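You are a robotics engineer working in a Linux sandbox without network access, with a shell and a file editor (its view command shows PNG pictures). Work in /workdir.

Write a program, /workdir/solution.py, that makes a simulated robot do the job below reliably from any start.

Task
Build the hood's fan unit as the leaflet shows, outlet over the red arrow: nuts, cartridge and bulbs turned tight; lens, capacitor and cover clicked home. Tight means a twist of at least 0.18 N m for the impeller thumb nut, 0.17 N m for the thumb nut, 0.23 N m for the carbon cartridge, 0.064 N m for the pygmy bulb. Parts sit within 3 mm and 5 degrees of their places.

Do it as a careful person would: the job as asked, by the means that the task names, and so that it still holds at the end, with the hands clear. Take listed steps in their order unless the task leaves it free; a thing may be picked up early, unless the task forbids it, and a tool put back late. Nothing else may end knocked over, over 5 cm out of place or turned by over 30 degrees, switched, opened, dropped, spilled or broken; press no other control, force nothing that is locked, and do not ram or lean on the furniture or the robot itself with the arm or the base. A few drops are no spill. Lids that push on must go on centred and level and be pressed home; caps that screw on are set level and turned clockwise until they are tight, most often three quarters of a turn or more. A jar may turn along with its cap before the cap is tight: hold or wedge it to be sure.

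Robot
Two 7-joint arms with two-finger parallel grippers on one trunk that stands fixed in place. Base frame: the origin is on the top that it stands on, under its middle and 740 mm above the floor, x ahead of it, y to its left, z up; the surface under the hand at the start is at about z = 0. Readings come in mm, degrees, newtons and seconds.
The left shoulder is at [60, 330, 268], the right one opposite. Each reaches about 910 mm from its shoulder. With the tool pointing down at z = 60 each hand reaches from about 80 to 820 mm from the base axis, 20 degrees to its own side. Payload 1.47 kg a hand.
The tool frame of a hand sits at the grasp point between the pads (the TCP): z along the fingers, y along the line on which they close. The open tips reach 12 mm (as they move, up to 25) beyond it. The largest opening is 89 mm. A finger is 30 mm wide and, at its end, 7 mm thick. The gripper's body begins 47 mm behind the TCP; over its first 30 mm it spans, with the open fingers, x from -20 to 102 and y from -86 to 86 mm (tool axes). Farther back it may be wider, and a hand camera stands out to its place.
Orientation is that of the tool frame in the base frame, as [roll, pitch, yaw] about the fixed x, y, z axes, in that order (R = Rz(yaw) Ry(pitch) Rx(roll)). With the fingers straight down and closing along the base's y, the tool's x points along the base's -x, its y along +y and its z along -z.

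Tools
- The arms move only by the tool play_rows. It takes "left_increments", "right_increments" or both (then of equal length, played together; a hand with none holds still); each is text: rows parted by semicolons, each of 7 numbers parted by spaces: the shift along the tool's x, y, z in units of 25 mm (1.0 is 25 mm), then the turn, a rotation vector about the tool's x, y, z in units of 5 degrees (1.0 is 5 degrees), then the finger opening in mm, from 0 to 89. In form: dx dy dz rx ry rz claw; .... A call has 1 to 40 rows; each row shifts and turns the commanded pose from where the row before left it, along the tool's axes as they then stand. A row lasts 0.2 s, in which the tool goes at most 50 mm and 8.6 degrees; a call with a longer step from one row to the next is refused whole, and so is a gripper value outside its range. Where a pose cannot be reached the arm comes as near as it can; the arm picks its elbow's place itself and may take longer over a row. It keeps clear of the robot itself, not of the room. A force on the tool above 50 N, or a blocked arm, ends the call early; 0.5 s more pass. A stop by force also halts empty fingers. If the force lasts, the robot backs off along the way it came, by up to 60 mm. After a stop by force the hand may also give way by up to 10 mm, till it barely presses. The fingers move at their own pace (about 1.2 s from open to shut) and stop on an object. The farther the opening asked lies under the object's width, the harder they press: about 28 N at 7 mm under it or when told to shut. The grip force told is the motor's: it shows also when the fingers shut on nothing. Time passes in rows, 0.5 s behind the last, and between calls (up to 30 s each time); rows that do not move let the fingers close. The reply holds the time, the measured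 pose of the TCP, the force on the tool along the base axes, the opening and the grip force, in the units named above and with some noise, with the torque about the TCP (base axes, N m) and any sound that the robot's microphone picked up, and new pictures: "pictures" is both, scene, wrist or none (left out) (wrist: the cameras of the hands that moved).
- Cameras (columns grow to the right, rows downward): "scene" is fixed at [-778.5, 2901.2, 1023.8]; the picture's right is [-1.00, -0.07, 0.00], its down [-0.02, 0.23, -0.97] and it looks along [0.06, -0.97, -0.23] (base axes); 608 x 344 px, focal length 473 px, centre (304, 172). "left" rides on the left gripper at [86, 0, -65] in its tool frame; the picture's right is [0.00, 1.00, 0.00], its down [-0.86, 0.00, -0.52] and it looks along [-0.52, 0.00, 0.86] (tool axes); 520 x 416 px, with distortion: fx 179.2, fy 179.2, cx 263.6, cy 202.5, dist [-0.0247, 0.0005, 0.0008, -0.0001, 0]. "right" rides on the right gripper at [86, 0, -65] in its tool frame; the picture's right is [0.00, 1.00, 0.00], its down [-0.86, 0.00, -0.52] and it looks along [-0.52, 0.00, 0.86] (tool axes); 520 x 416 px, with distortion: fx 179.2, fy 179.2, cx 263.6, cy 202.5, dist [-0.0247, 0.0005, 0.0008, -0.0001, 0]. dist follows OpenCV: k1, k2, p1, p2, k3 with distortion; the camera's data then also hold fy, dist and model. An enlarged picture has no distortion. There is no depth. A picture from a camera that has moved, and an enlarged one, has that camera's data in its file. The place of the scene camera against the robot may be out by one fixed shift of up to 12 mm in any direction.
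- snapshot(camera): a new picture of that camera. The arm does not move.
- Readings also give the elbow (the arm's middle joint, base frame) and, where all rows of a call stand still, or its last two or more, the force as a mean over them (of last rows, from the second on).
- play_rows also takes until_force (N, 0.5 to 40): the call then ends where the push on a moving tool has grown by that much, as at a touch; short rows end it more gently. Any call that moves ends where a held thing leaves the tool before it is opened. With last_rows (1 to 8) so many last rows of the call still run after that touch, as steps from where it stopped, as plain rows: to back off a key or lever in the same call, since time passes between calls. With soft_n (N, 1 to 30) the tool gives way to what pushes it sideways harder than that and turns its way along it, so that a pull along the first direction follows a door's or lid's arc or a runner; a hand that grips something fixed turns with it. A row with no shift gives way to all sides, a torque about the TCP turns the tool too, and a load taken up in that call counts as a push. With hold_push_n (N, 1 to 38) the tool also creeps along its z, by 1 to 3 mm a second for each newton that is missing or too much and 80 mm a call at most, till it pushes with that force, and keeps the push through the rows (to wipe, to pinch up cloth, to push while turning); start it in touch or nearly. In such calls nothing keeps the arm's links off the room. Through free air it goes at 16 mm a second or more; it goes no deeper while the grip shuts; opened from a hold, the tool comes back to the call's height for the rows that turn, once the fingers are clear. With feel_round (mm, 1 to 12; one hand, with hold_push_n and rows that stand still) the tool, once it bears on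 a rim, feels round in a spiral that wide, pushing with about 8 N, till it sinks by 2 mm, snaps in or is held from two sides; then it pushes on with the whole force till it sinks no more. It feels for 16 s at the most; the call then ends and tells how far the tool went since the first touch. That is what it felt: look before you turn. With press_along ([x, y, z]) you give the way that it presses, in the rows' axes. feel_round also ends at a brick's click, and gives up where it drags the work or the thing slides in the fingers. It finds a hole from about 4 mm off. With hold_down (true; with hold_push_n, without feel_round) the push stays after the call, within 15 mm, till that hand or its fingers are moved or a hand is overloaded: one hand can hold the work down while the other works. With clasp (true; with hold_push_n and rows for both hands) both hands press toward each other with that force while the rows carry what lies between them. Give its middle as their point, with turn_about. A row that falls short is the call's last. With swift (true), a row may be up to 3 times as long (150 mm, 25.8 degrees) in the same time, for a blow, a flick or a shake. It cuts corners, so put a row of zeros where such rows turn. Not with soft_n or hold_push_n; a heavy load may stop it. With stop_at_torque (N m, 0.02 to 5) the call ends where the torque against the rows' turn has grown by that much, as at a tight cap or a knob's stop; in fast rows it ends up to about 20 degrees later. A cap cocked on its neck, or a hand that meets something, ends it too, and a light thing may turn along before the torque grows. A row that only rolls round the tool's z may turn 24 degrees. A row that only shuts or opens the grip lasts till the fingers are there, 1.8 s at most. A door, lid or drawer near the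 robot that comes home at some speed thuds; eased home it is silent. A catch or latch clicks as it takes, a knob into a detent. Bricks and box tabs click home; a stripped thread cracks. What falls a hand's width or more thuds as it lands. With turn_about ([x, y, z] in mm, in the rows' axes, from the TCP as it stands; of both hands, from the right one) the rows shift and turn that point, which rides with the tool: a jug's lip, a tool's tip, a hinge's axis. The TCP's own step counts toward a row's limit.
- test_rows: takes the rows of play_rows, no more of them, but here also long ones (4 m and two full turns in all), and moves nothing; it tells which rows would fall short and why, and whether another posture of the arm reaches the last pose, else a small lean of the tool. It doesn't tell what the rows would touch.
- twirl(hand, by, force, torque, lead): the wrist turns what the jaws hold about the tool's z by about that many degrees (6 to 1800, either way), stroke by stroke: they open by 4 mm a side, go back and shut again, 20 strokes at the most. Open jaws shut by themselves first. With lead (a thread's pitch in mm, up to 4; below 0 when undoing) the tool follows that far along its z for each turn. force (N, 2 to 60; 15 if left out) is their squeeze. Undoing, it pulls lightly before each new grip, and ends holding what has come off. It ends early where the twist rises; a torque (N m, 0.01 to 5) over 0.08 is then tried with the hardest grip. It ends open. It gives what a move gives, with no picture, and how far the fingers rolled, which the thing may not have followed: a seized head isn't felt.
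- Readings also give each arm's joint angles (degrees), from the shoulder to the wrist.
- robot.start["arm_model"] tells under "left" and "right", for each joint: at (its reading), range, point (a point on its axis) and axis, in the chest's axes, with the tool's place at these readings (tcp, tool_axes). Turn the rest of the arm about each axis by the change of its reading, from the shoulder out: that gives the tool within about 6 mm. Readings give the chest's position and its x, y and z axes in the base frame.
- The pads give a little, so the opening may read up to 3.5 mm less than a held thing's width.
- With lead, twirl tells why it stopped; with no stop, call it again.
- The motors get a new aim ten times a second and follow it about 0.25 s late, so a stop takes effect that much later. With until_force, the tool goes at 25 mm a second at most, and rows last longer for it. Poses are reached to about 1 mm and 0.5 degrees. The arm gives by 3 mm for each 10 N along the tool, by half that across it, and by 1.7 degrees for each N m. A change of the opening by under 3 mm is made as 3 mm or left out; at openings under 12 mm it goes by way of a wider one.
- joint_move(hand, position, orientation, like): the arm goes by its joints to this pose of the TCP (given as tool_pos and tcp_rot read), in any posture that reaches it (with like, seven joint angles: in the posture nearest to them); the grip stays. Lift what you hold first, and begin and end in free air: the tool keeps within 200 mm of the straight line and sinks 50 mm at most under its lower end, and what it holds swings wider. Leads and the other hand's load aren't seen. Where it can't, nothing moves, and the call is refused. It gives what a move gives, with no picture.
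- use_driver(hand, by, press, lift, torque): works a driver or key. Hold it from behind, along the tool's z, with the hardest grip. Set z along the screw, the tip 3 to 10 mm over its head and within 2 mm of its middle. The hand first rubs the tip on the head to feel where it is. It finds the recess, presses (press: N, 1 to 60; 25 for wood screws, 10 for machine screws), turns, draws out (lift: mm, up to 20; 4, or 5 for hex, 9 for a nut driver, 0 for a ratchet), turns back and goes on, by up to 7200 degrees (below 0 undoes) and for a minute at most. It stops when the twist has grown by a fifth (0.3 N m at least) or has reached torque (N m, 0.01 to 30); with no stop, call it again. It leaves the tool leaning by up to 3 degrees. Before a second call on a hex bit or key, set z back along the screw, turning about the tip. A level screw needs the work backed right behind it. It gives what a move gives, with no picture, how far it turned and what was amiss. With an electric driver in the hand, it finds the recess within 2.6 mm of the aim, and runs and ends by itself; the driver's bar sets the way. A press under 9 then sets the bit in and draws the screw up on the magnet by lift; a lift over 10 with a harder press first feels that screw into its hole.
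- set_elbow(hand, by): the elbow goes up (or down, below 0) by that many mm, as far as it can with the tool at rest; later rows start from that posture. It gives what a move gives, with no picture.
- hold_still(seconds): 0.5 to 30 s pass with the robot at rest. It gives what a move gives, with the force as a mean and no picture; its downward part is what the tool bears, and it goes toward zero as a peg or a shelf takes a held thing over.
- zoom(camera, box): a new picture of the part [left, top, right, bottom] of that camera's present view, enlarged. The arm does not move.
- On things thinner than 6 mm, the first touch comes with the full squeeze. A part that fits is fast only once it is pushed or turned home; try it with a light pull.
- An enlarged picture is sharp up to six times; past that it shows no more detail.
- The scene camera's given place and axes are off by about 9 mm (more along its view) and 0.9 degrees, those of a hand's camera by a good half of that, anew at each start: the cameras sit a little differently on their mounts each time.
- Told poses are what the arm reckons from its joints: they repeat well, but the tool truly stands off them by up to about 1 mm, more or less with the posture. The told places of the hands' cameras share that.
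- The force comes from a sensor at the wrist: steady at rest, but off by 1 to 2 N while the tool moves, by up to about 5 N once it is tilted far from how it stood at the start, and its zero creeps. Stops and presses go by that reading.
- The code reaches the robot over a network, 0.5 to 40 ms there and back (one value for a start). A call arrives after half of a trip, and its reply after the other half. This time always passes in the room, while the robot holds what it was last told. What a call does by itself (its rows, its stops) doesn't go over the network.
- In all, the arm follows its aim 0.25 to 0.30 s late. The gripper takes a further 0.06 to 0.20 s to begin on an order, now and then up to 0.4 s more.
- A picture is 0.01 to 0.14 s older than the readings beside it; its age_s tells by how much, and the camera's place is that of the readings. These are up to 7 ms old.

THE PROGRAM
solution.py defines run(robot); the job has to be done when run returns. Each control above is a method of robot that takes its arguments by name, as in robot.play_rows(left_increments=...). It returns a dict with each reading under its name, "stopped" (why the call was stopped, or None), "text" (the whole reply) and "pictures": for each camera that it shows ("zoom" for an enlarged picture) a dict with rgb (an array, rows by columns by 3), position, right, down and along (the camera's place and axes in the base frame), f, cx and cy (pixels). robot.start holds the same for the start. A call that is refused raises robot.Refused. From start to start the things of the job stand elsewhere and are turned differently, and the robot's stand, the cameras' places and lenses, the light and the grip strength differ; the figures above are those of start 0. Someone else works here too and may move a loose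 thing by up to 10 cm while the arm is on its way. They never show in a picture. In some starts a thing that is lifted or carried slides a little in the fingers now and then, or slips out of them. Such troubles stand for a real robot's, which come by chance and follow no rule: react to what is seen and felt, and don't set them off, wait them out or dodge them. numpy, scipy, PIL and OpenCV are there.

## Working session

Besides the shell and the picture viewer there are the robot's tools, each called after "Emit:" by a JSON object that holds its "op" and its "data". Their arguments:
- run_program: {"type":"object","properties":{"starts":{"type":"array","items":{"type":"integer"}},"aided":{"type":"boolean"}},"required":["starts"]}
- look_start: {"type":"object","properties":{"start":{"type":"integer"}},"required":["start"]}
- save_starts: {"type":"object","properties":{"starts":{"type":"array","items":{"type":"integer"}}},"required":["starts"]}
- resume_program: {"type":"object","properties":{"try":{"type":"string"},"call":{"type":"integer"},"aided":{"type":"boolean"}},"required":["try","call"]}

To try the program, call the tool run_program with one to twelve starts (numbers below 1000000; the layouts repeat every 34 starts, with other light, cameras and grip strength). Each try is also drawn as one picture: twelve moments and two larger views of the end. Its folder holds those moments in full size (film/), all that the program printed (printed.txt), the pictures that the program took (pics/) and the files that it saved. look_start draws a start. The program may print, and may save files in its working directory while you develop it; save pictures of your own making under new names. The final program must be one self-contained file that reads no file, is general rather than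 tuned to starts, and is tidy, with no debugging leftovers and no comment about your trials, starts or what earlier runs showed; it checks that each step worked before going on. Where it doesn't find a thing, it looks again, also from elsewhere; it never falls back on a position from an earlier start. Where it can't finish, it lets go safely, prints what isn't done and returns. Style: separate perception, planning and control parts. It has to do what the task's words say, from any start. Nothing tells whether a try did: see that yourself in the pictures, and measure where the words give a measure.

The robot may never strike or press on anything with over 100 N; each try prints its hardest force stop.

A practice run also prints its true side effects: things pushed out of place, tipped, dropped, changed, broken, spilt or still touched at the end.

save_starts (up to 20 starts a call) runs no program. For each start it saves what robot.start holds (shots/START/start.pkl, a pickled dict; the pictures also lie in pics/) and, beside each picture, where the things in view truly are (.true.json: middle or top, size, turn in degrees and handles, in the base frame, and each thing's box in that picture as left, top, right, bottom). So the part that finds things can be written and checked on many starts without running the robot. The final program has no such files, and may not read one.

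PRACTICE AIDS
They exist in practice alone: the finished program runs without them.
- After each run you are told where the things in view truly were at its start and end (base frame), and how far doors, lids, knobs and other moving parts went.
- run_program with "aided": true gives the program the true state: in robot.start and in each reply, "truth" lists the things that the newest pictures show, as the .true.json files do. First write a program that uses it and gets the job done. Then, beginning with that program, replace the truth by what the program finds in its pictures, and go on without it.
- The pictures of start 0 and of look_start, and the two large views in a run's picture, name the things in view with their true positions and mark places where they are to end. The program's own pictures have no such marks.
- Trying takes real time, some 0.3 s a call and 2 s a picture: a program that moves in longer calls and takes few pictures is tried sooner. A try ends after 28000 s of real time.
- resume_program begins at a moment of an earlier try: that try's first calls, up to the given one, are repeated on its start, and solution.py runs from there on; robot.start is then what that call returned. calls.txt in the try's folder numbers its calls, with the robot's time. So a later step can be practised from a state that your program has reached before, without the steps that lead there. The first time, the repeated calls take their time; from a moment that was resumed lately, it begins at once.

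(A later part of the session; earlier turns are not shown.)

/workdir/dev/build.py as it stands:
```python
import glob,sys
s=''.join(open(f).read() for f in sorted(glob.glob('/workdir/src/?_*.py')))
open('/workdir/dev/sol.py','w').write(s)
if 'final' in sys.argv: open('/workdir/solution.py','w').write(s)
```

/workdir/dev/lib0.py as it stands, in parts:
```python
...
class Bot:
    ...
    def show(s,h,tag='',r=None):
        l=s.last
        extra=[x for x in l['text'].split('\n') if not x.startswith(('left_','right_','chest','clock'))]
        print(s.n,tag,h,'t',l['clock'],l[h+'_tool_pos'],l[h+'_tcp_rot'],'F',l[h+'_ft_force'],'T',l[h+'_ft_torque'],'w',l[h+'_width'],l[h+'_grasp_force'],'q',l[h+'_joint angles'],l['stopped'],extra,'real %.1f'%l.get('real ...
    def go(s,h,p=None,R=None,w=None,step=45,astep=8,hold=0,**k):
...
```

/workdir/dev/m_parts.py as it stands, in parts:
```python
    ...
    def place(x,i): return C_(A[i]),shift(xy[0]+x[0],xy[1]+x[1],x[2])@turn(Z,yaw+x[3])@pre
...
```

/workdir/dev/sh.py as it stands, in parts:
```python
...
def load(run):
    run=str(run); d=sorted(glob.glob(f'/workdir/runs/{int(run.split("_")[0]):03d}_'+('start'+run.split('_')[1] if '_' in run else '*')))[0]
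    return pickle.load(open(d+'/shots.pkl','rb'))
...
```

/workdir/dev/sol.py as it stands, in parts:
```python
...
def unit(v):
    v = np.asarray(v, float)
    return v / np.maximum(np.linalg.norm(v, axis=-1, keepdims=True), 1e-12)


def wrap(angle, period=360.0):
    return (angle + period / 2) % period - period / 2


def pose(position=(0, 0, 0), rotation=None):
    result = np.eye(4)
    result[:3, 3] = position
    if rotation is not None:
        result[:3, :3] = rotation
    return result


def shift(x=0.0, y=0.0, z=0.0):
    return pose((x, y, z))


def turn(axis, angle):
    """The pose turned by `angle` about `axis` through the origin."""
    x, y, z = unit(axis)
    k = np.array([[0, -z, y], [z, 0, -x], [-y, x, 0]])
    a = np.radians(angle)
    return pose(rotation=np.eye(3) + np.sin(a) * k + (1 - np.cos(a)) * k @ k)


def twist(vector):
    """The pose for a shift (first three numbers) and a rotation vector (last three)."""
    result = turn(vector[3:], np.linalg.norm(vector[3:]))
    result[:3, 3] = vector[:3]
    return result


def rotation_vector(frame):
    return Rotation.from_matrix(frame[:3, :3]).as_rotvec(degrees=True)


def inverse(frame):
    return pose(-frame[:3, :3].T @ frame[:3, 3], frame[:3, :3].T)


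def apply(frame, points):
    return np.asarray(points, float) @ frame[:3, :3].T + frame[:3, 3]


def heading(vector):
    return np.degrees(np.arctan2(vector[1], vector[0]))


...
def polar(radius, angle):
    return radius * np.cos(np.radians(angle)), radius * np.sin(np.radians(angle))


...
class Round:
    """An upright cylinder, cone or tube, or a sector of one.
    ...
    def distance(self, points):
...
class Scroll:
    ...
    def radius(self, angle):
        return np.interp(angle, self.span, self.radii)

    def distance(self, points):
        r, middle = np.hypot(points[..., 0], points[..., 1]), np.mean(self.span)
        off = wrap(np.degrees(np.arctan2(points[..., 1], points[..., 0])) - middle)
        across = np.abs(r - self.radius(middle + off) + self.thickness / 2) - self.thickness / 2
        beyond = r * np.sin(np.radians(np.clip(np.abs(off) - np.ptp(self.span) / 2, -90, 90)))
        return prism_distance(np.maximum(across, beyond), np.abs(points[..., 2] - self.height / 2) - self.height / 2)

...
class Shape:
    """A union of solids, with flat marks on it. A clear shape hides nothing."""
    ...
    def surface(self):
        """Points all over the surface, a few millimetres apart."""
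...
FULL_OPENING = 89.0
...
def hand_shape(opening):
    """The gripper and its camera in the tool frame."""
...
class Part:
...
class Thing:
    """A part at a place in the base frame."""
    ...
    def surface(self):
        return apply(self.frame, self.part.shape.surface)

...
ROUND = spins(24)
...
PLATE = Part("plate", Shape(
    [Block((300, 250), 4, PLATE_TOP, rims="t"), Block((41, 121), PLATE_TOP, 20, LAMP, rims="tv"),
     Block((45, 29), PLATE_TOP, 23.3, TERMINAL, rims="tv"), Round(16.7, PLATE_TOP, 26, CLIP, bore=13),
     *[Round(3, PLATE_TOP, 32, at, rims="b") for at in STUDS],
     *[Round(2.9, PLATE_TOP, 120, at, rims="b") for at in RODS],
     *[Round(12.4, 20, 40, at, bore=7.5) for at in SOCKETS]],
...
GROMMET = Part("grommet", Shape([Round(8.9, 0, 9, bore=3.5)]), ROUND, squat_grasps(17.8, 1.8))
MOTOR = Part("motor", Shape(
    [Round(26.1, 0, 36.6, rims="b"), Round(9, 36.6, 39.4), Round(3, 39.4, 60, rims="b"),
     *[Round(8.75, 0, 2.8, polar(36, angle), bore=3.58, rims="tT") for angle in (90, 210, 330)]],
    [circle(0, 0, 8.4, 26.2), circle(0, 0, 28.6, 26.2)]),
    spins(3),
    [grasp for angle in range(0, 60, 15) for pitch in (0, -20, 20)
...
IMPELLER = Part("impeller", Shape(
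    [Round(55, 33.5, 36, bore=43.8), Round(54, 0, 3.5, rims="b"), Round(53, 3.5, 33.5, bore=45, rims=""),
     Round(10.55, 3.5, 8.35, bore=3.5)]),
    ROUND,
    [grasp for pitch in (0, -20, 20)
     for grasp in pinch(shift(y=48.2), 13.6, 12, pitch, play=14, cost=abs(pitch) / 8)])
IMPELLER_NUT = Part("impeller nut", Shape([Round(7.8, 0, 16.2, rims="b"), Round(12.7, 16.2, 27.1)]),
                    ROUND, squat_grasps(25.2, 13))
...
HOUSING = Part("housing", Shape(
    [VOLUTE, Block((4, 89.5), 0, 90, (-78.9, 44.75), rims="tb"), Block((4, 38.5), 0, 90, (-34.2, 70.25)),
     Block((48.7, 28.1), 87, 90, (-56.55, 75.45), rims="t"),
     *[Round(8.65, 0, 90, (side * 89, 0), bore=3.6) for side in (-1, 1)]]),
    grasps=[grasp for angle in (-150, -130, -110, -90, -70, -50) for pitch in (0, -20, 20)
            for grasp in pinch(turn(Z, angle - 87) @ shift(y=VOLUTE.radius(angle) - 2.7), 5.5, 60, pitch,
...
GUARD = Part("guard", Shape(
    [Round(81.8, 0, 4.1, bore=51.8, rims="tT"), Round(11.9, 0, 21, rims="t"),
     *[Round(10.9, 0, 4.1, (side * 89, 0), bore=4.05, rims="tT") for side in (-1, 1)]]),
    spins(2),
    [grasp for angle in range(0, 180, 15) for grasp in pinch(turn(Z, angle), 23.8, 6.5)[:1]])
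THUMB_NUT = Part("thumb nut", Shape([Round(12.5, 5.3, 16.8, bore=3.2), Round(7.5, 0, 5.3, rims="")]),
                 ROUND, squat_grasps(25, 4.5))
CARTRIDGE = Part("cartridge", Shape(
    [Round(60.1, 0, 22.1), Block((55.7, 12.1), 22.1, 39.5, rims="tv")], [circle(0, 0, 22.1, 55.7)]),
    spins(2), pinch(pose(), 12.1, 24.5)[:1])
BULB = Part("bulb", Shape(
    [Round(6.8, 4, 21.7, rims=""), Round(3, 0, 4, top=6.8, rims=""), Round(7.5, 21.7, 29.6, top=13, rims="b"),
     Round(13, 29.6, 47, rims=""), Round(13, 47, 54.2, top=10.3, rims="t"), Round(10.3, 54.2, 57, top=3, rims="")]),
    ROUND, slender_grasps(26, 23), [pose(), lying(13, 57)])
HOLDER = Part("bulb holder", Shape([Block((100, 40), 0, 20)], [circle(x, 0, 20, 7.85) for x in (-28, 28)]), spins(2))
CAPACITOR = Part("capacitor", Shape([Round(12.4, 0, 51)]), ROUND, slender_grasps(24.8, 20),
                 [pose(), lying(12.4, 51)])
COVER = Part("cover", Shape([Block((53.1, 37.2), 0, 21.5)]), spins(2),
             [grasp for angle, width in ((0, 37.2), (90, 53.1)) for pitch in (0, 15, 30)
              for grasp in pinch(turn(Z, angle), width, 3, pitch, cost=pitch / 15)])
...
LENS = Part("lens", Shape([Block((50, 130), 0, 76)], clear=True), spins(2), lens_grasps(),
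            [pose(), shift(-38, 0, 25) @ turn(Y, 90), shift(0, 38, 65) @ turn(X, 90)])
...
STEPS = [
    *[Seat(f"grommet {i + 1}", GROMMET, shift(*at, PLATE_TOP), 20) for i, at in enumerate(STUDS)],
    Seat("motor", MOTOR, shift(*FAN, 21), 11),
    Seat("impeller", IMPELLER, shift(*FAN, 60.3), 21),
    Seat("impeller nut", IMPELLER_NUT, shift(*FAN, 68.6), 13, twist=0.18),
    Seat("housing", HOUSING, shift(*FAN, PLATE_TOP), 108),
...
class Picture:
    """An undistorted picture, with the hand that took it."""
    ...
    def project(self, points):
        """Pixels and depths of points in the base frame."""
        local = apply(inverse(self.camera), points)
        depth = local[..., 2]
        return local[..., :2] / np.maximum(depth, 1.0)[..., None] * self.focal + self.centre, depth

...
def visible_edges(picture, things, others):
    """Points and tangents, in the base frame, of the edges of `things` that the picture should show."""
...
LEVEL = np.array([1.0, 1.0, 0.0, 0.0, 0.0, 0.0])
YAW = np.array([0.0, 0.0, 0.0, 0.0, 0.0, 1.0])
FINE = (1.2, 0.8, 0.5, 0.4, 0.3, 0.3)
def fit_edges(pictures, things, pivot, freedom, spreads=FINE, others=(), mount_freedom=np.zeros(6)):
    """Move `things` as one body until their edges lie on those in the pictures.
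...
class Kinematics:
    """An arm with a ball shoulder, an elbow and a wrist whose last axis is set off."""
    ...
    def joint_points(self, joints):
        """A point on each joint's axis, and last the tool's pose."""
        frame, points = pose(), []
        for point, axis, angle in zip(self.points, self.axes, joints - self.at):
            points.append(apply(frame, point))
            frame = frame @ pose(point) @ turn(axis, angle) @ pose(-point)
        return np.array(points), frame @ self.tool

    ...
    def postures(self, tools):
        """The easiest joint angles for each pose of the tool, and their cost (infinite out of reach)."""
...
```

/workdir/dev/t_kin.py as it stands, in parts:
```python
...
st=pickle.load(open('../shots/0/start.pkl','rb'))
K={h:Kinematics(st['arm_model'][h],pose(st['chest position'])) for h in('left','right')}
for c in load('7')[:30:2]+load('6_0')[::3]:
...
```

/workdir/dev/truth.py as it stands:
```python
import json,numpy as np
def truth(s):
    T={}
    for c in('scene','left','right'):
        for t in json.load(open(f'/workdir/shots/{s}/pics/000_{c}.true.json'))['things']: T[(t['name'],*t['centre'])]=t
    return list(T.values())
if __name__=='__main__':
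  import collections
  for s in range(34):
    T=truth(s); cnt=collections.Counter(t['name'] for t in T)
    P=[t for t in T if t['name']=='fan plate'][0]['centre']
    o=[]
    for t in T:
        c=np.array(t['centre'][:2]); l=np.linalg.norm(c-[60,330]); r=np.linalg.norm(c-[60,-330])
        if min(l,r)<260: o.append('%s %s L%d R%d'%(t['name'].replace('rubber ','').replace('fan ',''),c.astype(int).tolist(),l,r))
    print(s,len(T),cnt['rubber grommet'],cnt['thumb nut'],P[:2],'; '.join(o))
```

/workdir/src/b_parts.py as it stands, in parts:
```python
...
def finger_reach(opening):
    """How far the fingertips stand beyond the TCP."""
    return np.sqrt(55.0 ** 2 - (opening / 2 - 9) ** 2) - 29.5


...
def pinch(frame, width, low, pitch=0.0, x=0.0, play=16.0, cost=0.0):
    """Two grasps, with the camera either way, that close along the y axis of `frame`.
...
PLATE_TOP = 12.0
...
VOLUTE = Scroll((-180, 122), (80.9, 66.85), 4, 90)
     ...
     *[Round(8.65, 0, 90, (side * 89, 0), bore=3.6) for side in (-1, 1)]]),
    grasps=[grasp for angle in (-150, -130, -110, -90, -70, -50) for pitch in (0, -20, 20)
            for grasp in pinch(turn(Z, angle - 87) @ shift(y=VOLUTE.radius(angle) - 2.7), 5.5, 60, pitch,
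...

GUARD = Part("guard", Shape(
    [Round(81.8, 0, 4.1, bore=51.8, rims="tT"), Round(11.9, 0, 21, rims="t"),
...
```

```bash
cd /workdir; cat > src/e_planning.py <<'E'


# =============================================================================
# Planning: grasps, regrasps and routes
# =============================================================================

HANDS = ("left", "right")
LINK_RADIUS = 52.0
REGRASP_COST = 9.0
EASY_COST = 8.0
COLUMN = Part("arm base", Shape([Round(64, 0, 16), Round(52, 16, 320)]))


def downward(yaw, lean=0.0):
    """The tool pointing down with its camera toward `yaw`, leaning back from it by `lean`."""
    return turn(Z, yaw) @ turn(Y, -lean) @ turn(X, 180)


@lru_cache(maxsize=None)
def hand_outline(opening):
    """The hand's corners, and points on its surface about a centimetre apart."""
    shape = hand_shape(opening)[0]
    return np.concatenate([solid.corners for solid in shape.solids]), thinned(shape.surface, 10)


def thinned(points, step):
    return points[np.unique(np.round(points / step), axis=0, return_index=True)[1]]


class Room:
    """What stands on the table, as points, for questions of clearance."""

    def __init__(self, points):
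        self.points, self.tree = points, cKDTree(points)

    def hand_gap(self, tool, opening):
        """The least distance from the hand to anything that rises above its lowest corner."""
        shape = hand_shape(opening)[0]
        lowest = apply(tool, hand_outline(opening)[0])[:, 2].min()
        if lowest < 1.0:
            return 0.0
        local = apply(inverse(tool), self.points[self.points[:, 2] > lowest - 1.0])
        local = local[(local > shape.low - 15).all(1) & (local < shape.high + 15).all(1)]
        return min(shape.distance(local).min(), 15.0) if len(local) else 15.0

    def gap(self, points, most):
        return min(self.tree.query(points, distance_upper_bound=most)[0].min(), points[:, 2].min(), most)


@dataclass
class Hold:
    """One way to hold a part at one place."""
    hand: str
    grasp: Grasp
    frame: np.ndarray   # the part, spun to where the grasp suits
    cost: float

    @property
    def tool(self):
        return self.frame @ self.grasp.frame


class Planner:
    def __init__(self, kinematics):
        self.kinematics = kinematics
        self.columns = [Thing(COLUMN, shift(*arm.shoulder[:2])) for arm in kinematics.values()]

    def posture_costs(self, hand, tools, room, rise=0.0):
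        """What it costs the arm to stand at each pose, and `rise` above it."""
        arm = self.kinematics[hand]
        costs = np.full(len(tools), np.inf)
        near = np.flatnonzero([np.linalg.norm(apply(t, [0, 0, -247]) - arm.shoulder) < 725 for t in tools])
        if len(near):
            tools = np.asarray(tools)[near]
            joints, cost = arm.postures(tools)
            if rise:
                cost = np.maximum(cost, arm.postures(shift(z=rise) @ tools)[1])
            for i in np.flatnonzero(np.isfinite(cost)):
                links = arm.links(joints[i])
                links = links[np.linalg.norm(links - arm.shoulder, axis=1) > 130]
                spare = room.gap(links, LINK_RADIUS + 30) - LINK_RADIUS
                costs[near[i]] = cost[i] + (6 * (1 - spare / 30) ** 2 if spare > 3 else np.inf)
        return costs

    @staticmethod
    def crowding(room, tool, opening):
        gap = room.hand_gap(tool, opening)
        if gap > 1.5:
            gap = min(gap, room.hand_gap(shift(z=25) @ tool, opening))
        return 12 * (1 - gap / 15) ** 3 if gap > 1.5 else np.inf

    def holds(self, part, frame, room, rise=40.0, grasps=None, hands=HANDS):
        """The best hold for each hand and grasp on a part at this place."""
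        best = {}
        for grasp in grasps or part.grasps:
            frames = [frame @ spin for spin in part.symmetry]
            frames = [f for f in frames if abs((f @ grasp.frame)[2, 1]) < 0.12 and (f @ grasp.frame)[2, 2] < -0.3]
            crowded = np.array([self.crowding(room, f @ grasp.frame, grasp.opening) for f in frames])
            frames, crowded = [f for f, c in zip(frames, crowded) if c < np.inf], crowded[crowded < np.inf]
            for hand in hands if frames else ():
                costs = grasp.cost + crowded + self.posture_costs(hand, [f @ grasp.frame for f in frames], room, rise)
                if costs.min() < np.inf:
                    best[hand, grasp] = Hold(hand, grasp, frames[costs.argmin()], costs.min())
        return best

    def stopovers(self, part, room, spots):
        """The holds at each of the places where a part could be set down on its way."""
        found = []
        for spot, rest in itertools.product(spots, part.rests):
            round_part = len(part.symmetry) == len(ROUND) and rest[2, 2] > 0.9
            for yaw in range(0, 1 if round_part else 360, 45):
                frame = shift(*spot) @ turn(Z, yaw) @ rest
                if room.gap(apply(frame, part.shape.surface[::5]) + 12 * Z, 12) >= 11.5:
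                    found.append(self.holds(part, frame, room))
        return found

    def transfer(self, thing, goal, rise, room, spots):
        """The next pick and place toward the goal: two holds, and whether the second is at the goal."""
        picks, goals = self.holds(thing.part, thing.frame, room), self.holds(thing.part, goal, room, rise)
        onward = {key: (hold.cost, hold) for key, hold in goals.items()}

        def cheapest(holds):
            return min([(hold.cost + onward[key][0], i, key) for i, (key, hold) in enumerate(holds.items())
                        if key in onward], default=(np.inf, 0, None))

        if picks and goals and cheapest(picks)[0] > REGRASP_COST + EASY_COST:
            stopovers = self.stopovers(thing.part, room, spots)
            for _ in range(3):
                for holds in stopovers:
                    rest = cheapest(holds)[0] + REGRASP_COST
                    for key, hold in holds.items():
                        if rest + hold.cost < onward.get(key, (np.inf,))[0]:
                            onward[key] = rest + hold.cost, hold
        key = cheapest(picks)[2]
        return key and (picks[key], onward[key][1], onward[key][1] is goals.get(key))

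    def route(self, hand, start, joints, end, body, room):
        """Tool poses from `start` to `end`, as low as `body` (points in the tool frame) can pass."""
        arm = self.kinematics[hand]
        steps = np.linspace(joints, arm.postures([end])[0][0], 16)
        swept = np.ptp(np.unwrap([heading(arm.joint_points(q)[1][:2, 1]) for q in steps], period=360)[[0, -1]][None], axis=0)
        headings = np.unwrap([heading(arm.joint_points(q)[1][:2, 1]) for q in steps], period=360)
        swept = headings[-1] - headings[0]
        yaw = swept + wrap(heading(end[:2, 1]) - heading(start[:2, 1]) - swept)
        lean = rotation_vector(inverse(turn(Z, yaw) @ start) @ end)

        ends = np.array([start[:2, 3], end[:2, 3]]) - arm.shoulder[:2]
        shares = np.linspace(0, 1, int(max(np.linalg.norm(ends[1] - ends[0]) / 15, abs(yaw) / 6, np.linalg.norm(lean) / 6)) + 2)
        track = ends[0] + shares[:, None] * (ends[1] - ends[0])
        least = np.interp(shares, (0, 0.25, 0.75, 1), (np.linalg.norm(ends[0]), *[min(330, np.linalg.norm(ends, axis=1).max())] * 2,
                                                       np.linalg.norm(ends[1])))
        radii = np.linalg.norm(track, axis=1)
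        track = arm.shoulder[:2] + unit(track) * np.maximum(radii, np.minimum(least, 330))[:, None]
        level = [shift(*at) @ turn(Z, s * yaw) @ pose(rotation=start[:3, :3]) @ twist(np.r_[0, 0, 0, s * lean])
                 for at, s in zip(track, shares)]
        for height in max(start[2, 3], end[2, 3]) + np.arange(0, 280, 20):
            path = [shift(z=height) @ tool for tool in level]
            if all(room.gap(apply(tool, body), 16) >= (16 if 0.1 < s < 0.9 else 9) for tool, s in zip(path, shares)):
                return path + [end]
        return None
E
sed -i '/swept = np.ptp/d' src/e_planning.py
cat > src/f_control.py <<'E'


# =============================================================================
# Control: one arm, its gripper and its camera
# =============================================================================

class Trouble(Exception):
    """A step did not go as it should."""


class Link:
    """The robot, with its latest readings."""

    def __init__(self, robot):
        self.robot, self.readings = robot, robot.start

    def call(self, tool, **arguments):
        try:
            reply = getattr(self.robot, tool)(**arguments)
        except self.robot.Refused as refusal:
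            raise Trouble(f"{tool} was refused: {refusal}") from None
        if "left_tool_pos" in reply:
            self.readings = reply
        return reply


CAMERA = pose((86, 0, -65), np.array([[0, 1, 0], [-0.856, 0, -0.517], [-0.517, 0, 0.856]]).T)
ROW_SHIFT, ROW_TURN, MOST_ROWS = 25.0, 5.0, 40


class Arm:
    def __init__(self, link, hand):
        self.link, self.hand = link, hand
        start = link.readings
        chest = pose(start["chest position"], np.array(start["chest axes"]).T)
        self.kinematics = Kinematics(start["arm_model"][hand], chest)
        lens = start["pictures"][hand]
        self.focal, self.centre = lens["f"], np.array([lens["cx"], lens["cy"]])
        self.size = np.array(np.shape(lens["rgb"])[1::-1])
        self.mount = pose()         # how the camera sits off its told place
        self.aim = self.tool        # the commanded pose
        self.grip = FULL_OPENING    # the commanded opening

    def reading(self, name):
        return np.array(self.link.readings[f"{self.hand}_{name}"], float)

    @property
    def tool(self):
        return pose(self.reading("tool_pos"), Rotation.from_euler("xyz", self.reading("tcp_rot"), True).as_matrix())

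    @property
    def joints(self):
        return self.reading("joint angles")

    @property
    def width(self):
        return float(self.reading("width"))

    def rows(self, path, step, turn_step):
        """Rows along a path of poses, each at most `step` mm and `turn_step` degrees long."""
        knots = [self.aim, *path]
        turns = [rotation_vector(inverse(a) @ b) for a, b in zip(knots, knots[1:])]
        places = np.array([knot[:3, 3] for knot in knots])
        lengths = np.maximum(np.linalg.norm(np.diff(places, axis=0), axis=1) / step,
                             np.linalg.norm(turns, axis=1) / turn_step)
        marks = np.r_[0, np.cumsum(lengths + 1e-6)]
        rows, before = [], self.aim
        for mark in np.linspace(0, marks[-1], int(marks[-1] - 1e-3) + 2)[1:]:
            i = min(np.searchsorted(marks, mark) - 1, len(turns) - 1)
            share = (mark - marks[i]) / (marks[i + 1] - marks[i])
            after = pose(places[i] + share * (places[i + 1] - places[i]),
                         (knots[i] @ twist(np.r_[0, 0, 0, share * turns[i]]))[:3, :3])
            change, before = inverse(before) @ after, after
            rows.append(np.r_[change[:3, 3] / ROW_SHIFT, rotation_vector(change) / ROW_TURN])
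        return rows

    def increments(self, rows):
        text = ";".join(" ".join(f"{value:.6f}" for value in (*row, self.grip)) for row in rows)
        return {f"{self.hand}_increments": text}

    def play(self, rows, **options):
        """Play rows; returns the last reply."""
        for first in range(0, len(rows), MOST_ROWS):
            batch = rows[first:first + MOST_ROWS]
            reply = self.link.call("play_rows", **self.increments(batch), **options)
            for row in batch:
                self.aim = self.aim @ twist(np.r_[row[:3] * ROW_SHIFT, row[3:] * ROW_TURN])
            if reply["stopped"] or options:
                self.take_stock()
            if reply["stopped"]:
                break
        return reply

    def take_stock(self):
        """Take the measured pose for the commanded one where the two have parted."""
        tool = self.tool
        if np.linalg.norm(tool[:3, 3] - self.aim[:3, 3]) > 1.5:
            self.aim = pose(tool[:3, 3], self.aim[:3, :3])
        if np.linalg.norm(rotation_vector(inverse(self.aim) @ tool)) > 0.8:
            self.aim = pose(self.aim[:3, 3], tool[:3, :3])

    def move(self, *path, step=42.0, turn_step=8.0, still=1, **options):
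        return self.play(self.rows(path, step, turn_step) + [np.zeros(6)] * still, **options)

    def go(self, *path, **options):
        """A move through free air, which has to arrive."""
        reply = self.move(*path, **options)
        if reply["stopped"] or np.linalg.norm(self.tool[:3, 3] - path[-1][:3, 3]) > 6:
            self.take_stock()
            raise Trouble(f"the {self.hand} arm did not get through: {reply['stopped'] or 'out of reach'}")

    def reaches(self, *path):
        rows = self.rows(path, 42.0, 8.0)
        stretch = 1 + len(rows) // MOST_ROWS
        reply = self.link.call("test_rows", **self.increments(self.rows(path, 42.0 * stretch, 8.0 * stretch)))
        return "short by" not in reply["text"]

    def jump(self, tool):
        """Go by the joints, into the easiest posture."""
        joints = self.kinematics.postures([tool])[0][0]
        angles = Rotation.from_matrix(tool[:3, :3]).as_euler("xyz", degrees=True)
        reply = self.link.call("joint_move", hand=self.hand, position=tool[:3, 3].tolist(),
                               orientation=angles.tolist(), like=joints.tolist())
        self.aim = tool
        self.take_stock()
        if reply["stopped"]:
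            raise Trouble(f"the {self.hand} arm was stopped: {reply['stopped']}")

    def settle(self, tool):
        """Come to a pose as closely as the arm's steps allow."""
        self.go(tool, step=20.0)
        for _ in range(2):
            error = tool[:3, 3] - self.tool[:3, 3]
            if np.abs(error[:2]).max() < 0.62 and abs(error[2]) < 0.9:
                break
            self.go(pose(np.where(np.abs(error) > 0.55, error, 0)) @ self.aim)

    def set_grip(self, opening):
        self.grip = float(np.clip(opening, 0, FULL_OPENING))
        return self.play([np.zeros(6)] * 2)

    def picture(self, box, blinds=()):
        reply = self.link.call("zoom", camera=self.hand, box=[float(value) for value in box])
        hand = Thing(Part("hand", hand_shape(round(self.width))[1]), self.tool)
        return Picture(reply["pictures"]["zoom"], self.mount, self.hand, [hand, *blinds])

    def look_at(self, points, border=10.0, blinds=()):
        """An enlarged picture that takes in these points, and `border` mm around them."""
        local = apply(inverse(self.tool @ CAMERA @ self.mount), points)
        depth = np.maximum(local[:, 2:], 30)
        slant = local[:, :2] / depth
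        low = np.maximum(self.centre + self.focal * (slant - border / depth).min(0), 0)
        high = np.minimum(self.centre + self.focal * (slant + border / depth).max(0), self.size)
        half = self.size / 2 * np.clip(((high - low) / self.size).max(), 1 / 6, 1)
        middle = np.clip((low + high) / 2, half, self.size - half)
        return self.picture([*(middle - half), *(middle + half)], blinds)
E
python dev/build.py; cd dev; cat > devtruth.py <<'E'
from sol import *
NAMES={'fan plate':PLATE,'rubber grommet':GROMMET,'fan motor':MOTOR,'impeller':IMPELLER,'impeller thumb nut':IMPELLER_NUT,'fan housing':HOUSING,'fan guard':GUARD,'thumb nut':THUMB_NUT,'carbon cartridge':CARTRIDGE,'pygmy bulb':BULB,'lamp lens':LENS,'capacitor':CAPACITOR,'terminal cover':COVER,'bulb holder':HOLDER}
def thing(t):
    p=NAMES.get(t['name'])
    if p is None: return None
    R=turn(Z,t['yaw'])
    mid=np.array([0,0,t['size'][2]/2.])
    if p is MOTOR: mid[1]=9
    if p is HOUSING: mid[:2]=1,6.3
    if t['tilt']>45:
        if p is BULB: R=R@turn(Y,-90)
        else: R=R@turn(Y,90)
    F=pose(t['centre'])@R@pose(-mid)
    return Thing(p,F)
E
cat > t_plan.py <<'E'
import time,pickle,sys
from devtruth import *
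from truth import truth
np.set_printoptions(precision=1,suppress=True,linewidth=180)
for s in map(int,sys.argv[1:]):
    st=pickle.load(open(f'../shots/{s}/start.pkl','rb'))
    P=Planner({h:Kinematics(st['arm_model'][h],pose(st['chest position'])) for h in HANDS})
    things=[t for t in map(thing,truth(s)) if t]
    plate=[t for t in things if t.part is PLATE][0]
    loose=[t for t in things if t is not plate]; done=[]
    print('start',s,plate.frame[:2,3],heading(plate.frame[:2,0]))
    for seat in STEPS:
        c=[t for t in loose if t.part is seat.part]
        goal=plate.frame@seat.frame
        if c:
            th=c[0]; loose.remove(th); t0=time.time(); out=[]
            room=Room(np.concatenate([t.surface() for t in [plate,*loose,*done,*P.columns]]))
            g=np.stack(np.meshgrid(np.arange(150,480,20),np.arange(-600,700,20)),-1).reshape(-1,2).astype(float)
            d=cKDTree(room.points[:,:2]).query(g)[0]; spots=[]
            for lo,hi in((-600,-200),(-200,0),(0,200),(200,600)):
                m=(g[:,1]>=lo)&(g[:,1]<hi); i=np.argmax(np.where(m,np.minimum(d,130)-0.05*np.abs(g[:,0]-380),-99)); spots.append(g[i])
            for k in range(4):
                r=P.transfer(th,goal,seat.entry+15,room,spots)
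                if not r: out.append('NONE at %s'%th.middle); break
                a,b,fin=r; out.append('%s g%d %.1f %.1f'%(a.hand[0],seat.part.grasps.index(a.grasp),a.cost,b.cost)+('' if fin else ' via %s'%b.frame[:3,3]))
                if fin: break
                th=Thing(seat.part,b.frame)
            print('  ',seat.name,' | '.join(out),'%.1fs'%(time.time()-t0))
        done.append(Thing(seat.part,goal))
E
OMP_NUM_THREADS=1 python t_plan.py 0 16 19
```

```text
start 0 [321. 269.] 1.0
   grommet 1 l g1 1.0 3.2 2.6s
   grommet 2 l g0 0.1 3.1 2.2s
   grommet 3 l g0 0.3 1.9 2.1s
   motor l g18 0.2 3.2 1.1s
   impeller l g0 0.3 1.0 1.8s
   impeller nut l g0 0.1 5.6 1.9s
   housing NONE at [522.5 666.6  45. ] 0.4s
   guard r g0 0.0 0.5 0.5s
   thumb nut 1 r g1 2.2 0.4 2.1s
   cartridge r g0 0.1 0.5 0.1s
   bulb 1 l g1 0.0 0.1 2.4s
   bulb 2 l g7 1.8 1.5 1.2s
   cover l g9 1.4 1.8 0.5s
   capacitor l g3 2.0 1.0 1.2s
   lens r g18 1.5 1.0 via [ 396.9 -226.9   65. ] | l g23 3.1 3.2 17.0s
start 16 [344. -10.] -90.0
   grommet 1 r g0 0.5 0.0 2.6s
   grommet 2 r g0 0.5 0.0 2.2s
   motor r g1 0.0 0.0 1.2s
   impeller l g0 1.0 0.0 1.8s
   impeller nut r g0 0.2 2.6 2.1s
   housing NONE at [485.6 448.5  45. ] 0.3s
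   guard l g11 0.5 0.5 0.5s
   thumb nut 1 r g1 1.2 0.0 2.0s
   thumb nut 2 l g0 0.0 0.0 2.2s
   cartridge r g0 0.0 0.0 0.1s
   bulb 1 l g6 1.1 1.2 1.3s
   bulb 2 l g6 1.2 3.8 1.2s
   cover r g9 1.5 1.2 0.5s
   capacitor r g9 8.2 1.0 via [ 370.  -574.5   12.4] | r g6 1.1 1.4 10.0s
   lens l g20 1.0 1.0 via [150. 218.  65.] | r g11 3.1 3.0 16.2s
start 19 [329. 115.] -88.0
   grommet 1 r g0 0.0 0.4 2.3s
   grommet 2 r g0 0.0 0.4 2.3s
   grommet 3 r g3 7.5 3.1 1.5s
   motor r g12 0.3 0.2 1.2s
   impeller l g1 3.0 0.0 1.7s
   impeller nut l g0 0.0 2.6 1.7s
   housing NONE at [540.  418.8  45. ] 0.6s
   guard l g5 0.1 0.0 0.5s
   thumb nut 1 r g1 3.4 0.5 2.5s
   thumb nut 2 l g0 1.2 0.0 2.3s
   cartridge r g0 0.0 0.0 0.1s
   bulb 1 l g6 1.3 1.3 1.4s
   bulb 2 l g6 1.5 1.3 1.3s
   capacitor r g6 4.2 1.4 1.2s
   lens r g19 1.1 1.1 via [176.9  26.9  65. ] | l g10 3.1 3.2 14.6s
```

```bash
cd /workdir; python - <<'E'
s=open('src/b_parts.py').read()
a=s.index('    grasps=[grasp for angle in (-150'); b=s.index('GUARD = Part')
s=s[:a]+'''    grasps=[grasp for pitch in (0, -20, 20) for wall, low, cost in (
        (shift(-78.9, 38) @ turn(Z, 90), 62, 0), (turn(Z, -237) @ shift(y=VOLUTE.radius(-150) - 2.7), 73, 4),
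        (turn(Z, -197) @ shift(y=VOLUTE.radius(-110) - 2.7), 75, 4))
        for grasp in pinch(wall, 4.5, low, pitch, play=11, cost=cost + abs(pitch) / 8)])

'''+s[b:]
open('src/b_parts.py','w').write(s)
E
cat > src/h_job.py <<'E'


# =============================================================================
# The job
# =============================================================================

SAFE_HEIGHT = 290.0
LOOK_HEIGHT = 85.0
SIDE = {"left": 1, "right": -1}
COARSE = (7, 6, 5, 4, 3, 2, *FINE)


def log(*a):
    pass


class Job:
    def __init__(self, robot):
        self.link = Link(robot)
        self.arms = {hand: Arm(self.link, hand) for hand in HANDS}
        self.planner = Planner({hand: arm.kinematics for hand, arm in self.arms.items()})
        self.plate, self.loose, self.mounted = None, [], {}
        self.parked = set()

    # ---- the world

    def assembly(self):
        return [self.plate, *(Thing(seat.part, self.plate.frame @ frame) for seat, frame in self.mounted.items())]

    def things(self, *without):
        return [thing for thing in (*self.assembly(), *self.loose, *self.planner.columns) if thing not in without]

    def room(self, *without):
        return Room(np.concatenate([thing.surface() for thing in self.things(*without)]))

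    def spots(self, room):
        grid = np.stack(np.meshgrid(np.arange(150, 480, 20.0), np.arange(-600, 700, 20.0)), -1).reshape(-1, 2)
        free = cKDTree(room.points[:, :2]).query(grid)[0]
        score = np.minimum(free, 130) - 0.05 * np.abs(grid[:, 0] - 380)
        return [grid[np.argmax(np.where((grid[:, 1] >= low) & (grid[:, 1] < high), score, -99))]
                for low, high in ((-300, 0), (0, 300), (300, 600))]

    # ---- getting about

    def rise(self, arm, height=SAFE_HEIGHT):
        if arm.aim[2, 3] < height - 20:
            for z in np.arange(height, arm.aim[2, 3] + 10, -30):
                above = shift(z=z - arm.aim[2, 3]) @ arm.aim
                if np.isfinite(arm.kinematics.postures([above])[1][0]):
                    arm.move(above, still=0)
                    break
            arm.take_stock()

    def park(self, arm):
        if arm.hand not in self.parked:
            self.rise(arm)
            side = SIDE[arm.hand]
            arm.jump(shift(130, side * 720, 330) @ downward(side * 80))
            self.parked.add(arm.hand)

    def use(self, hand):
        for other in self.arms.values():
            if other.hand != hand:
                self.park(other)
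        self.parked.discard(hand)
        return self.arms[hand]

    def travel(self, arm, tool):
        """Take the empty hand over everything to a pose."""
        self.rise(arm)
        heights = np.arange(max(SAFE_HEIGHT - tool[2, 3], 0), -1, -30)
        above = [shift(z=z) @ tool for z in heights]
        costs = arm.kinematics.postures(above)[1]
        arm.jump(above[np.argmax(costs < costs.min() + 3)])
        arm.go(tool)

    # ---- seeing

    def calibrate(self, arm):
        centre = apply(self.plate.frame, [0, 0, PLATE_TOP])
        corners = apply(self.plate.frame, PLATE.shape.solids[0].corners(1))
        views = []
        for yaw in range(0, 360, 15):
            for distance, elevation, lean in ((330, 62, 0), (400, 45, 0), (470, 40, 10)):
                tool = downward(yaw, -lean)
                eye = centre + distance * np.r_[np.cos(np.radians(elevation)) * np.array(polar(1, yaw)), np.sin(np.radians(elevation))]
                tool[:3, 3] = eye - apply(tool, CAMERA[:3, 3])
                if tool[0, 3] < 560 and eye[0] < 600 and arm.kinematics.postures([tool])[1][0] < 1.0:
                    views.append(tool)
                    break
        turns = [arm.kinematics.postures([v])[0][0][6] for v in views]
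        order = np.argsort(turns)
        pictures = []
        for i in order[np.linspace(0, len(order) - 1, 4).round().astype(int)]:
            arm.jump(views[i])
            arm.move(views[i], still=0)
            pictures.append(arm.look_at(corners, 5))
        fit = fit_edges(pictures, [self.plate], self.plate.frame, [5, 5, 0.7, 0.05, 0.05, 1.5], (10, 10, 8, 8, *COARSE),
                        mount_freedom=np.array([5, 5, 5, 0.6, 0.6, 0.6]))
        arm.mount = fit.mount
        self.plate.frame = fit.motion @ self.plate.frame
        log("mount", arm.hand, fit.mount[:3, 3], rotation_vector(fit.mount), "plate", self.plate.frame[:3, 3], heading(self.plate.frame[:2, 0]), fit.support)

    def relook(self, arm, thing, doubt, spreads):
        picture = arm.look_at(thing.surface(), 2 * doubt + 6)
        round_part = len(thing.part.symmetry) == len(ROUND) and thing.frame[2, 2] > 0.9
        fit = fit_edges([picture], [thing], pose(thing.middle), doubt * (LEVEL + YAW * (not round_part)), spreads, self.things(thing))
        log("relook", thing.part.name, apply(fit.motion, thing.middle) - thing.middle, rotation_vector(fit.motion), fit.support, fit.points)
        thing.frame = fit.motion @ thing.frame
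        return fit

    def pick(self, arm, thing, hold):
        thing.frame = hold.frame
        arm.grip = hold.grasp.opening
        self.travel(arm, shift(z=LOOK_HEIGHT) @ hold.tool)
        if self.relook(arm, thing, 5, COARSE).support < 0.4:
            raise Trouble("not there")
        tool = thing.frame @ hold.grasp.frame
        tips = apply(tool, [0, 0, finger_reach(hold.grasp.width)])[2]
        arm.settle(shift(z=min(thing.surface()[:, 2].max() - tips + 10, 50)) @ tool)
        reply = arm.move(shift(z=tool[2, 3] - arm.tool[2, 3]) @ arm.aim, step=5, until_force=6)
        log("down", reply["stopped"], arm.tool[:3, 3] - tool[:3, 3])
        arm.set_grip(hold.grasp.width - 9)
        log("gripped", arm.width, arm.reading("grasp_force"), arm.reading("ft_force"))
        self.relook(arm, thing, 1.5, (2, 1.5, *FINE))
        held = inverse(arm.tool) @ thing.frame
        arm.go(shift(z=30) @ arm.aim, step=12, still=2)
        log("lifted", arm.width, arm.reading("ft_force"), arm.reading("ft_torque"))
        return held

    def carry(self, arm, thing, held, tool):
        body = np.r_[hand_outline(round(arm.width))[1], apply(held, thinned(thing.part.shape.surface, 10))]
        path = self.planner.route(arm.hand, arm.aim, arm.joints, tool, body, self.room(thing))
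        if path and arm.reaches(*path):
            log("carry at", path[0][2, 3])
            arm.go(*path, step=35)
        else:
            log("carry by joints", path is None)
            self.travel(arm, tool)
        log("posture", arm.joints, arm.kinematics.postures([tool])[0][0])

    def in_hand(self, arm, thing, held):
        thing.frame = arm.tool @ held
        picture = arm.look_at(thing.surface(), 12)
        fit = fit_edges([picture], [thing], arm.tool, [0.5, 0.3, 1.5, 0.7, 2.5, 0.7], (3, 2.5, 2, 1.5, *FINE), self.things(thing))
        change = inverse(arm.tool) @ fit.motion @ arm.tool
        log("in hand", change[:3, 3], rotation_vector(change), fit.support, fit.points)
        thing.frame = fit.motion @ thing.frame
        return inverse(arm.tool) @ thing.frame, picture

    def set_down(self, arm, thing, held, hold):
        self.carry(arm, thing, held, shift(z=15) @ hold.frame @ inverse(held))
        held, _ = self.in_hand(arm, thing, held)
        tool = hold.frame @ inverse(held)
        arm.go(shift(z=6) @ tool)
        reply = arm.move(shift(z=-4) @ tool, step=2, until_force=3)
        log("set down", reply["stopped"], arm.tool[2, 3] - tool[2, 3], arm.reading("ft_force"))
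        thing.frame = hold.frame
        arm.set_grip(hold.grasp.opening)
        arm.go(shift(z=60) @ arm.aim, step=20)

    def insert(self, arm, thing, held, hold, seat):
        spin = inverse(self.plate.frame @ seat.frame) @ hold.frame
        self.carry(arm, thing, held, shift(z=seat.entry + 12) @ hold.frame @ inverse(held))
        held, close = self.in_hand(arm, thing, held)
        wide = arm.look_at(self.plate.surface(), 0)
        fit = fit_edges([close, wide], self.assembly(), self.plate.frame, [1.5, 1.5, 0.5, 0, 0, 0.3], (2, 1.5, *FINE), [thing])
        log("plate", apply(fit.motion, hold.frame[:3, 3]) - hold.frame[:3, 3], rotation_vector(fit.motion), fit.support, fit.points)
        self.plate.frame = fit.motion @ self.plate.frame
        goal = self.plate.frame @ seat.frame @ spin
        tool = goal @ inverse(held)
        arm.settle(shift(z=seat.entry + 4) @ tool)
        log("aligned", arm.tool[:3, 3] - tool[:3, 3], rotation_vector(arm.tool @ inverse(tool)), arm.reading("ft_force"))
        for force in (4, 8):
            reply = arm.move(shift(z=tool[2, 3] - 3 - arm.tool[2, 3]) @ arm.aim, step=2.5, until_force=force, still=0)
            log("pushed", force, reply["stopped"], arm.tool[:3, 3] - tool[:3, 3], arm.reading("ft_force"), arm.reading("ft_torque"))
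            if arm.tool[2, 3] - tool[2, 3] < 1.5:
                break
        held, _ = self.in_hand(arm, thing, held)
        log("part above seat", (inverse(goal) @ thing.frame)[:3, 3])
        return tool

    def bring(self, seat):
        for _ in range(6):
            goal = self.plate.frame @ seat.frame
            thing = min((t for t in self.loose if t.part is seat.part), key=lambda t: np.linalg.norm(t.middle - goal[:3, 3]))
            room = self.room(thing)
            pick, place, final = self.planner.transfer(thing, goal, seat.entry + 15, room, self.spots(room))
            log("==", seat.name, pick.hand, seat.part.grasps.index(pick.grasp), round(pick.cost, 1), round(place.cost, 1), final, "t", self.link.readings["clock"])
            arm = self.use(pick.hand)
            held = self.pick(arm, thing, pick)
            if final:
                tool = self.insert(arm, thing, held, place, seat)
                return arm, thing, place, tool
            self.set_down(arm, thing, held, place)
E
sed -i 's/^@dataclass(eq=False)\nclass Seat/XX/' src/b_parts.py
python dev/build.py; cat > dev/dbg.py <<'E'
import sol, pickle, os
from devtruth import *
np.set_printoptions(precision=2,suppress=True,linewidth=200)
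N=[0]; CALLS=[0]
def log(*a):
    print('[%d]'%CALLS[0],*[round(float(x),2) if isinstance(x,(float,np.floating)) else x for x in a],flush=True)
sol.log=log
_fit=sol.fit_edges
def draw(p,things,others,motion):
    im=(255*(p.rgb[...,::-1]/255.)**0.7).astype(np.uint8).copy()
    pts,_=sol.visible_edges(p,[Thing(t.part,motion@t.frame) for t in things],others)
    for u,v in p.project(pts)[0]: im[int(v+.5),int(u+.5)]=(0,255,0)
    return im[::-1,::-1]
def fit(pictures,things,pivot,freedom,spreads=FINE,others=(),**k):
    f=_fit(pictures,things,pivot,freedom,spreads,others,**k)
    if SAVE[0]:
        for p in pictures:
            N[0]+=1; cv2.imwrite('f%03d_c%d_%s.jpg'%(N[0],CALLS[0],things[0].part.name.replace(' ','')),draw(p,things,others,f.motion),[1,92])
    return f
SAVE=[True]
sol.fit_edges=fit
_call=sol.Link.call
TRUTH={}
def call(self,tool,**k):
    CALLS[0]+=1
    r=_call(self,tool,**k)
    if r.get('truth'): self.truth=r['truth']
    return r
sol.Link.call=call
def extra(r): return [x for x in r['text'].split('\n') if not x.startswith(('left_','right_','chest','clock','truth'))]
def from_truth(job,items):
    for t in items:
        th=thing(t)
        if th is None: continue
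        if th.part is PLATE:
            if job.plate is None: job.plate=th
            continue
        if job.plate is not None and np.abs(apply(inverse(job.plate.frame),th.middle)[:2]/[150,125]).max()<1: continue
        old=[o for o in job.loose if o.part is th.part and np.linalg.norm(o.middle-th.middle)<12]
        if not old: job.loose.append(th)
E
cat > solution.py <<'E'
import sys; sys.path.insert(0,'/workdir/dev')
from dbg import *
def survey(job):
    shots=[]; T=[]
    order=sorted(HANDS,key=lambda h:-abs(job.arms[h].tool[1,3]))
    for h in order: job.park(job.arms[h])
    for h,ys in(('right',(-640,-400,-160)),('left',(800,560,320,80))):
        arm=job.use(h); side=SIDE[h]
        for i,y in enumerate(ys):
            tool=downward(side*90,12); tool[:3,3]=np.array([340,y,450])-apply(tool,CAMERA[:3,3])
            if i==0: arm.jump(tool)
            arm.go(tool)
            for box in([110,0,410,240],[0,0,520,416]):
                r=job.link.call('zoom',camera=h,box=box); shots.append(dict(r['pictures']['zoom'],hand=h,tool=arm.tool,joints={k:a.joints for k,a in job.arms.items()},width=arm.width,tag=f'{h}{y}'))
                T+=job.link.truth
    pickle.dump((shots,T,{k:v for k,v in job.link.robot.start.items()}),open('survey.pkl','wb'))
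    return T
def run(robot):
    job=Job(robot)
    T=survey(job); from_truth(job,T); log(len(job.loose),'things')
    for h in HANDS: job.calibrate(job.use(h))
    pickle.dump({h:a.mount for h,a in job.arms.items()},open('mount.pkl','wb'))
    for seat in STEPS[:6]:
        arm,th,hold,tool=job.bring(seat)
        if seat.twist: break
        arm.set_grip(hold.grasp.opening); arm.go(shift(z=60)@arm.aim,step=20)
        job.relook(arm,th,1.5,FINE)
        job.loose.remove(th); job.mounted[seat]=seat.frame@(inverse(job.plate.frame@seat.frame)@hold.frame if seat.part is MOTOR and 0 else pose())
    pickle.dump((job.plate.frame,[(t.part.name,t.frame) for t in job.loose],{h:a.mount for h,a in job.arms.items()},tool),open('state.pkl','wb'))
E
```

```text
(no output)
```

Emit:
{"op": "run_program", "data": {"starts": [16], "aided": true}}

```text
start 16: the program crashed; ended at 216 s after 156 calls; force stops 0; side effects: none; picture: runs/009_start16/film.png
truly, at the start (base frame, mm): fan plate middle [344.0, -10.0, 60.0], turned -90.0 degrees; rubber grommet middle [336.0, 261.0, 5.0], turned -156.0 degrees; rubber grommet middle [274.0, 233.0, 5.0], turned -170.0 degrees; fan motor middle [119.0, 104.0, 30.0], turned 158.0 degrees; impeller middle [235.0, 472.0, 18.0], turned -174.0 degrees; fan housing middle [484.0, 450.0, 45.0], turned 74.0 degrees; fan guard middle [249.0, -288.0, 11.0], turned -20.0 degrees; impeller thumb nut middle [172.0, 217.0, 14.0], turned 71.0 degrees; thumb nut middle [309.0, -429.0, 9.0], turned -105.0 degrees; thumb nut middle [181.0, -14.0, 9.0], turned 68.0 degrees; carbon cartridge middle [484.0, -255.0, 20.0], turned -90.0 degrees; pygmy bulb middle [453.0, 209.0, 13.0], turned -164.0 degrees; pygmy bulb middle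 [645.0, 225.0, 13.0], turned -135.0 degrees; lamp lens middle [488.0, -450.0, 25.0], turned -149.0 degrees; capacitor middle [503.0, -153.0, 12.0], turned 151.0 degrees; terminal cover middle [511.0, -17.0, 11.0], turned -81.0 degrees
truly, at the end (base frame, mm): fan plate middle [344.0, -10.0, 60.0], turned -90.0 degrees; rubber grommet middle [408.0, 35.0, 17.0], turned -65.0 degrees; rubber grommet middle [354.0, 66.0, 17.0], turned 120.0 degrees; fan motor middle [368.0, 27.0, 51.0], turned 151.0 degrees; impeller middle [372.0, 35.0, 78.0], turned 90.0 degrees; fan housing middle [484.0, 450.0, 45.0], turned 74.0 degrees; fan guard middle [249.0, -288.0, 11.0], turned -20.0 degrees; impeller thumb nut middle [172.0, 217.0, 14.0], turned 71.0 degrees; thumb nut middle [309.0, -429.0, 9.0], turned -105.0 degrees; thumb nut middle [181.0, -14.0, 9.0], turned 68.0 degrees; carbon cartridge middle [484.0, -255.0, 20.0], turned -90.0 degrees; pygmy bulb middle [453.0, 209.0, 13.0], turned -164.0 degrees; pygmy bulb middle [645.0, 225.0, 13.0], turned -135.0 degrees; lamp lens middle [488.0, -450.0, 25.0], turned -149.0 degrees; capacitor middle [503.0, -153.0, 12.0], turned 151.0 degrees; terminal cover middle [511.0, -17.0, 11.0], turned -81.0 degrees
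.01]
[130] in hand [0.24 0.33 0.18] [ 0.09  0.11 -0.06] 0.88 302
[130] part above seat [0.46 0.29 0.01]
[133] relook motor [ 0.02 -0.36  0.  ] [-0.   -0.    0.14] 0.81 328
[133] == impeller left 0 1.0 0.0 True t 179.5
[138] relook impeller [-0.38 -0.5   0.  ] [-0.  0.  0.] 0.93 314
[140] down None [ 0.49 -0.33  0.44]
[141] gripped 13.3 22.7 [-0.5  0.4 -0.4]
[142] relook impeller [ 0.03 -1.88  0.  ] [-0.  0.  0.] 0.76 294
[143] lifted 13.3 [-0.2  0.4 -0.8] [-0.04 -0.05 -0.02]
[144] carry at 191.23
[145] posture [  5.8  10.8  40.2 123.8  -9.2  48.   81.7] [ 45.17   8.5   -0.21 123.61  -0.04  47.83  75.  ]
[146] in hand [-0.48  0.93 -0.51] [-0.06 -0.16 -0.91] 0.73 289
[147] plate [-1.19 -0.52  0.07] [-0.   -0.   -0.22] 0.97 1175
[148] aligned [-0.54  0.37 25.01] [-0.07  0.1   0.21] [-0.3  0.5 -0.7]
[149] pushed 4 stopped in row 12 (left hand): the force on the tool changed by as much as was asked; the commanded pose now lies on the row's line, as far along as the tool got [-0.04 -0.33 -0.09] [0.  0.5 0.6] [-0.05 -0.01 -0.01]
[150] in hand [0.08 0.32 0.14] [0.12 0.08 0.07] 0.75 269
[150] part above seat [ 0.27  0.46 -0.06]
[153] relook impeller [-0.17  0.41 -0.  ] [-0. -0. -0.] 0.85 290
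[153] == impeller nut right 1 0.2 2.6 True t 210.5
Traceback (most recent call last):
  File "solution.py", line 24, in run
    arm,th,hold,tool=job.bring(seat)
                     ~~~~~~~~~^^^^^^
  File "/workdir/dev/sol.py", line 1215, in bring
    held = self.pick(arm, thing, pick)
  File "/workdir/dev/sol.py", line 1139, in pick
    self.travel(arm, shift(z=LOOK_HEIGHT) @ hold.tool)
    ~~~~~~~~~~~^^^^^^^^^^^^^^^^^^^^^^^^^^^^^^^^^^^^^^^
  File "/workdir/dev/sol.py", line 1098, in travel
    arm.jump(above[np.argmax(costs < costs.min() + 3)])
    ~~~~~~~~^^^^^^^^^^^^^^^^^^^^^^^^^^^^^^^^^^^^^^^^^^^
  File "/workdir/dev/sol.py", line 990, in jump
    reply = self.link.call("joint_move", hand=self.hand, position=tool[:3, 3].tolist(),
  File "/workdir/dev/dbg.py", line 26, in call
    r=_call(self,tool,**k)
  File "/workdir/dev/sol.py", line 889, in call
    raise Trouble(f"{tool} was refused: {refusal}") from None
sol.Trouble: joint_move was refused: it found no way there; nothing moved
```

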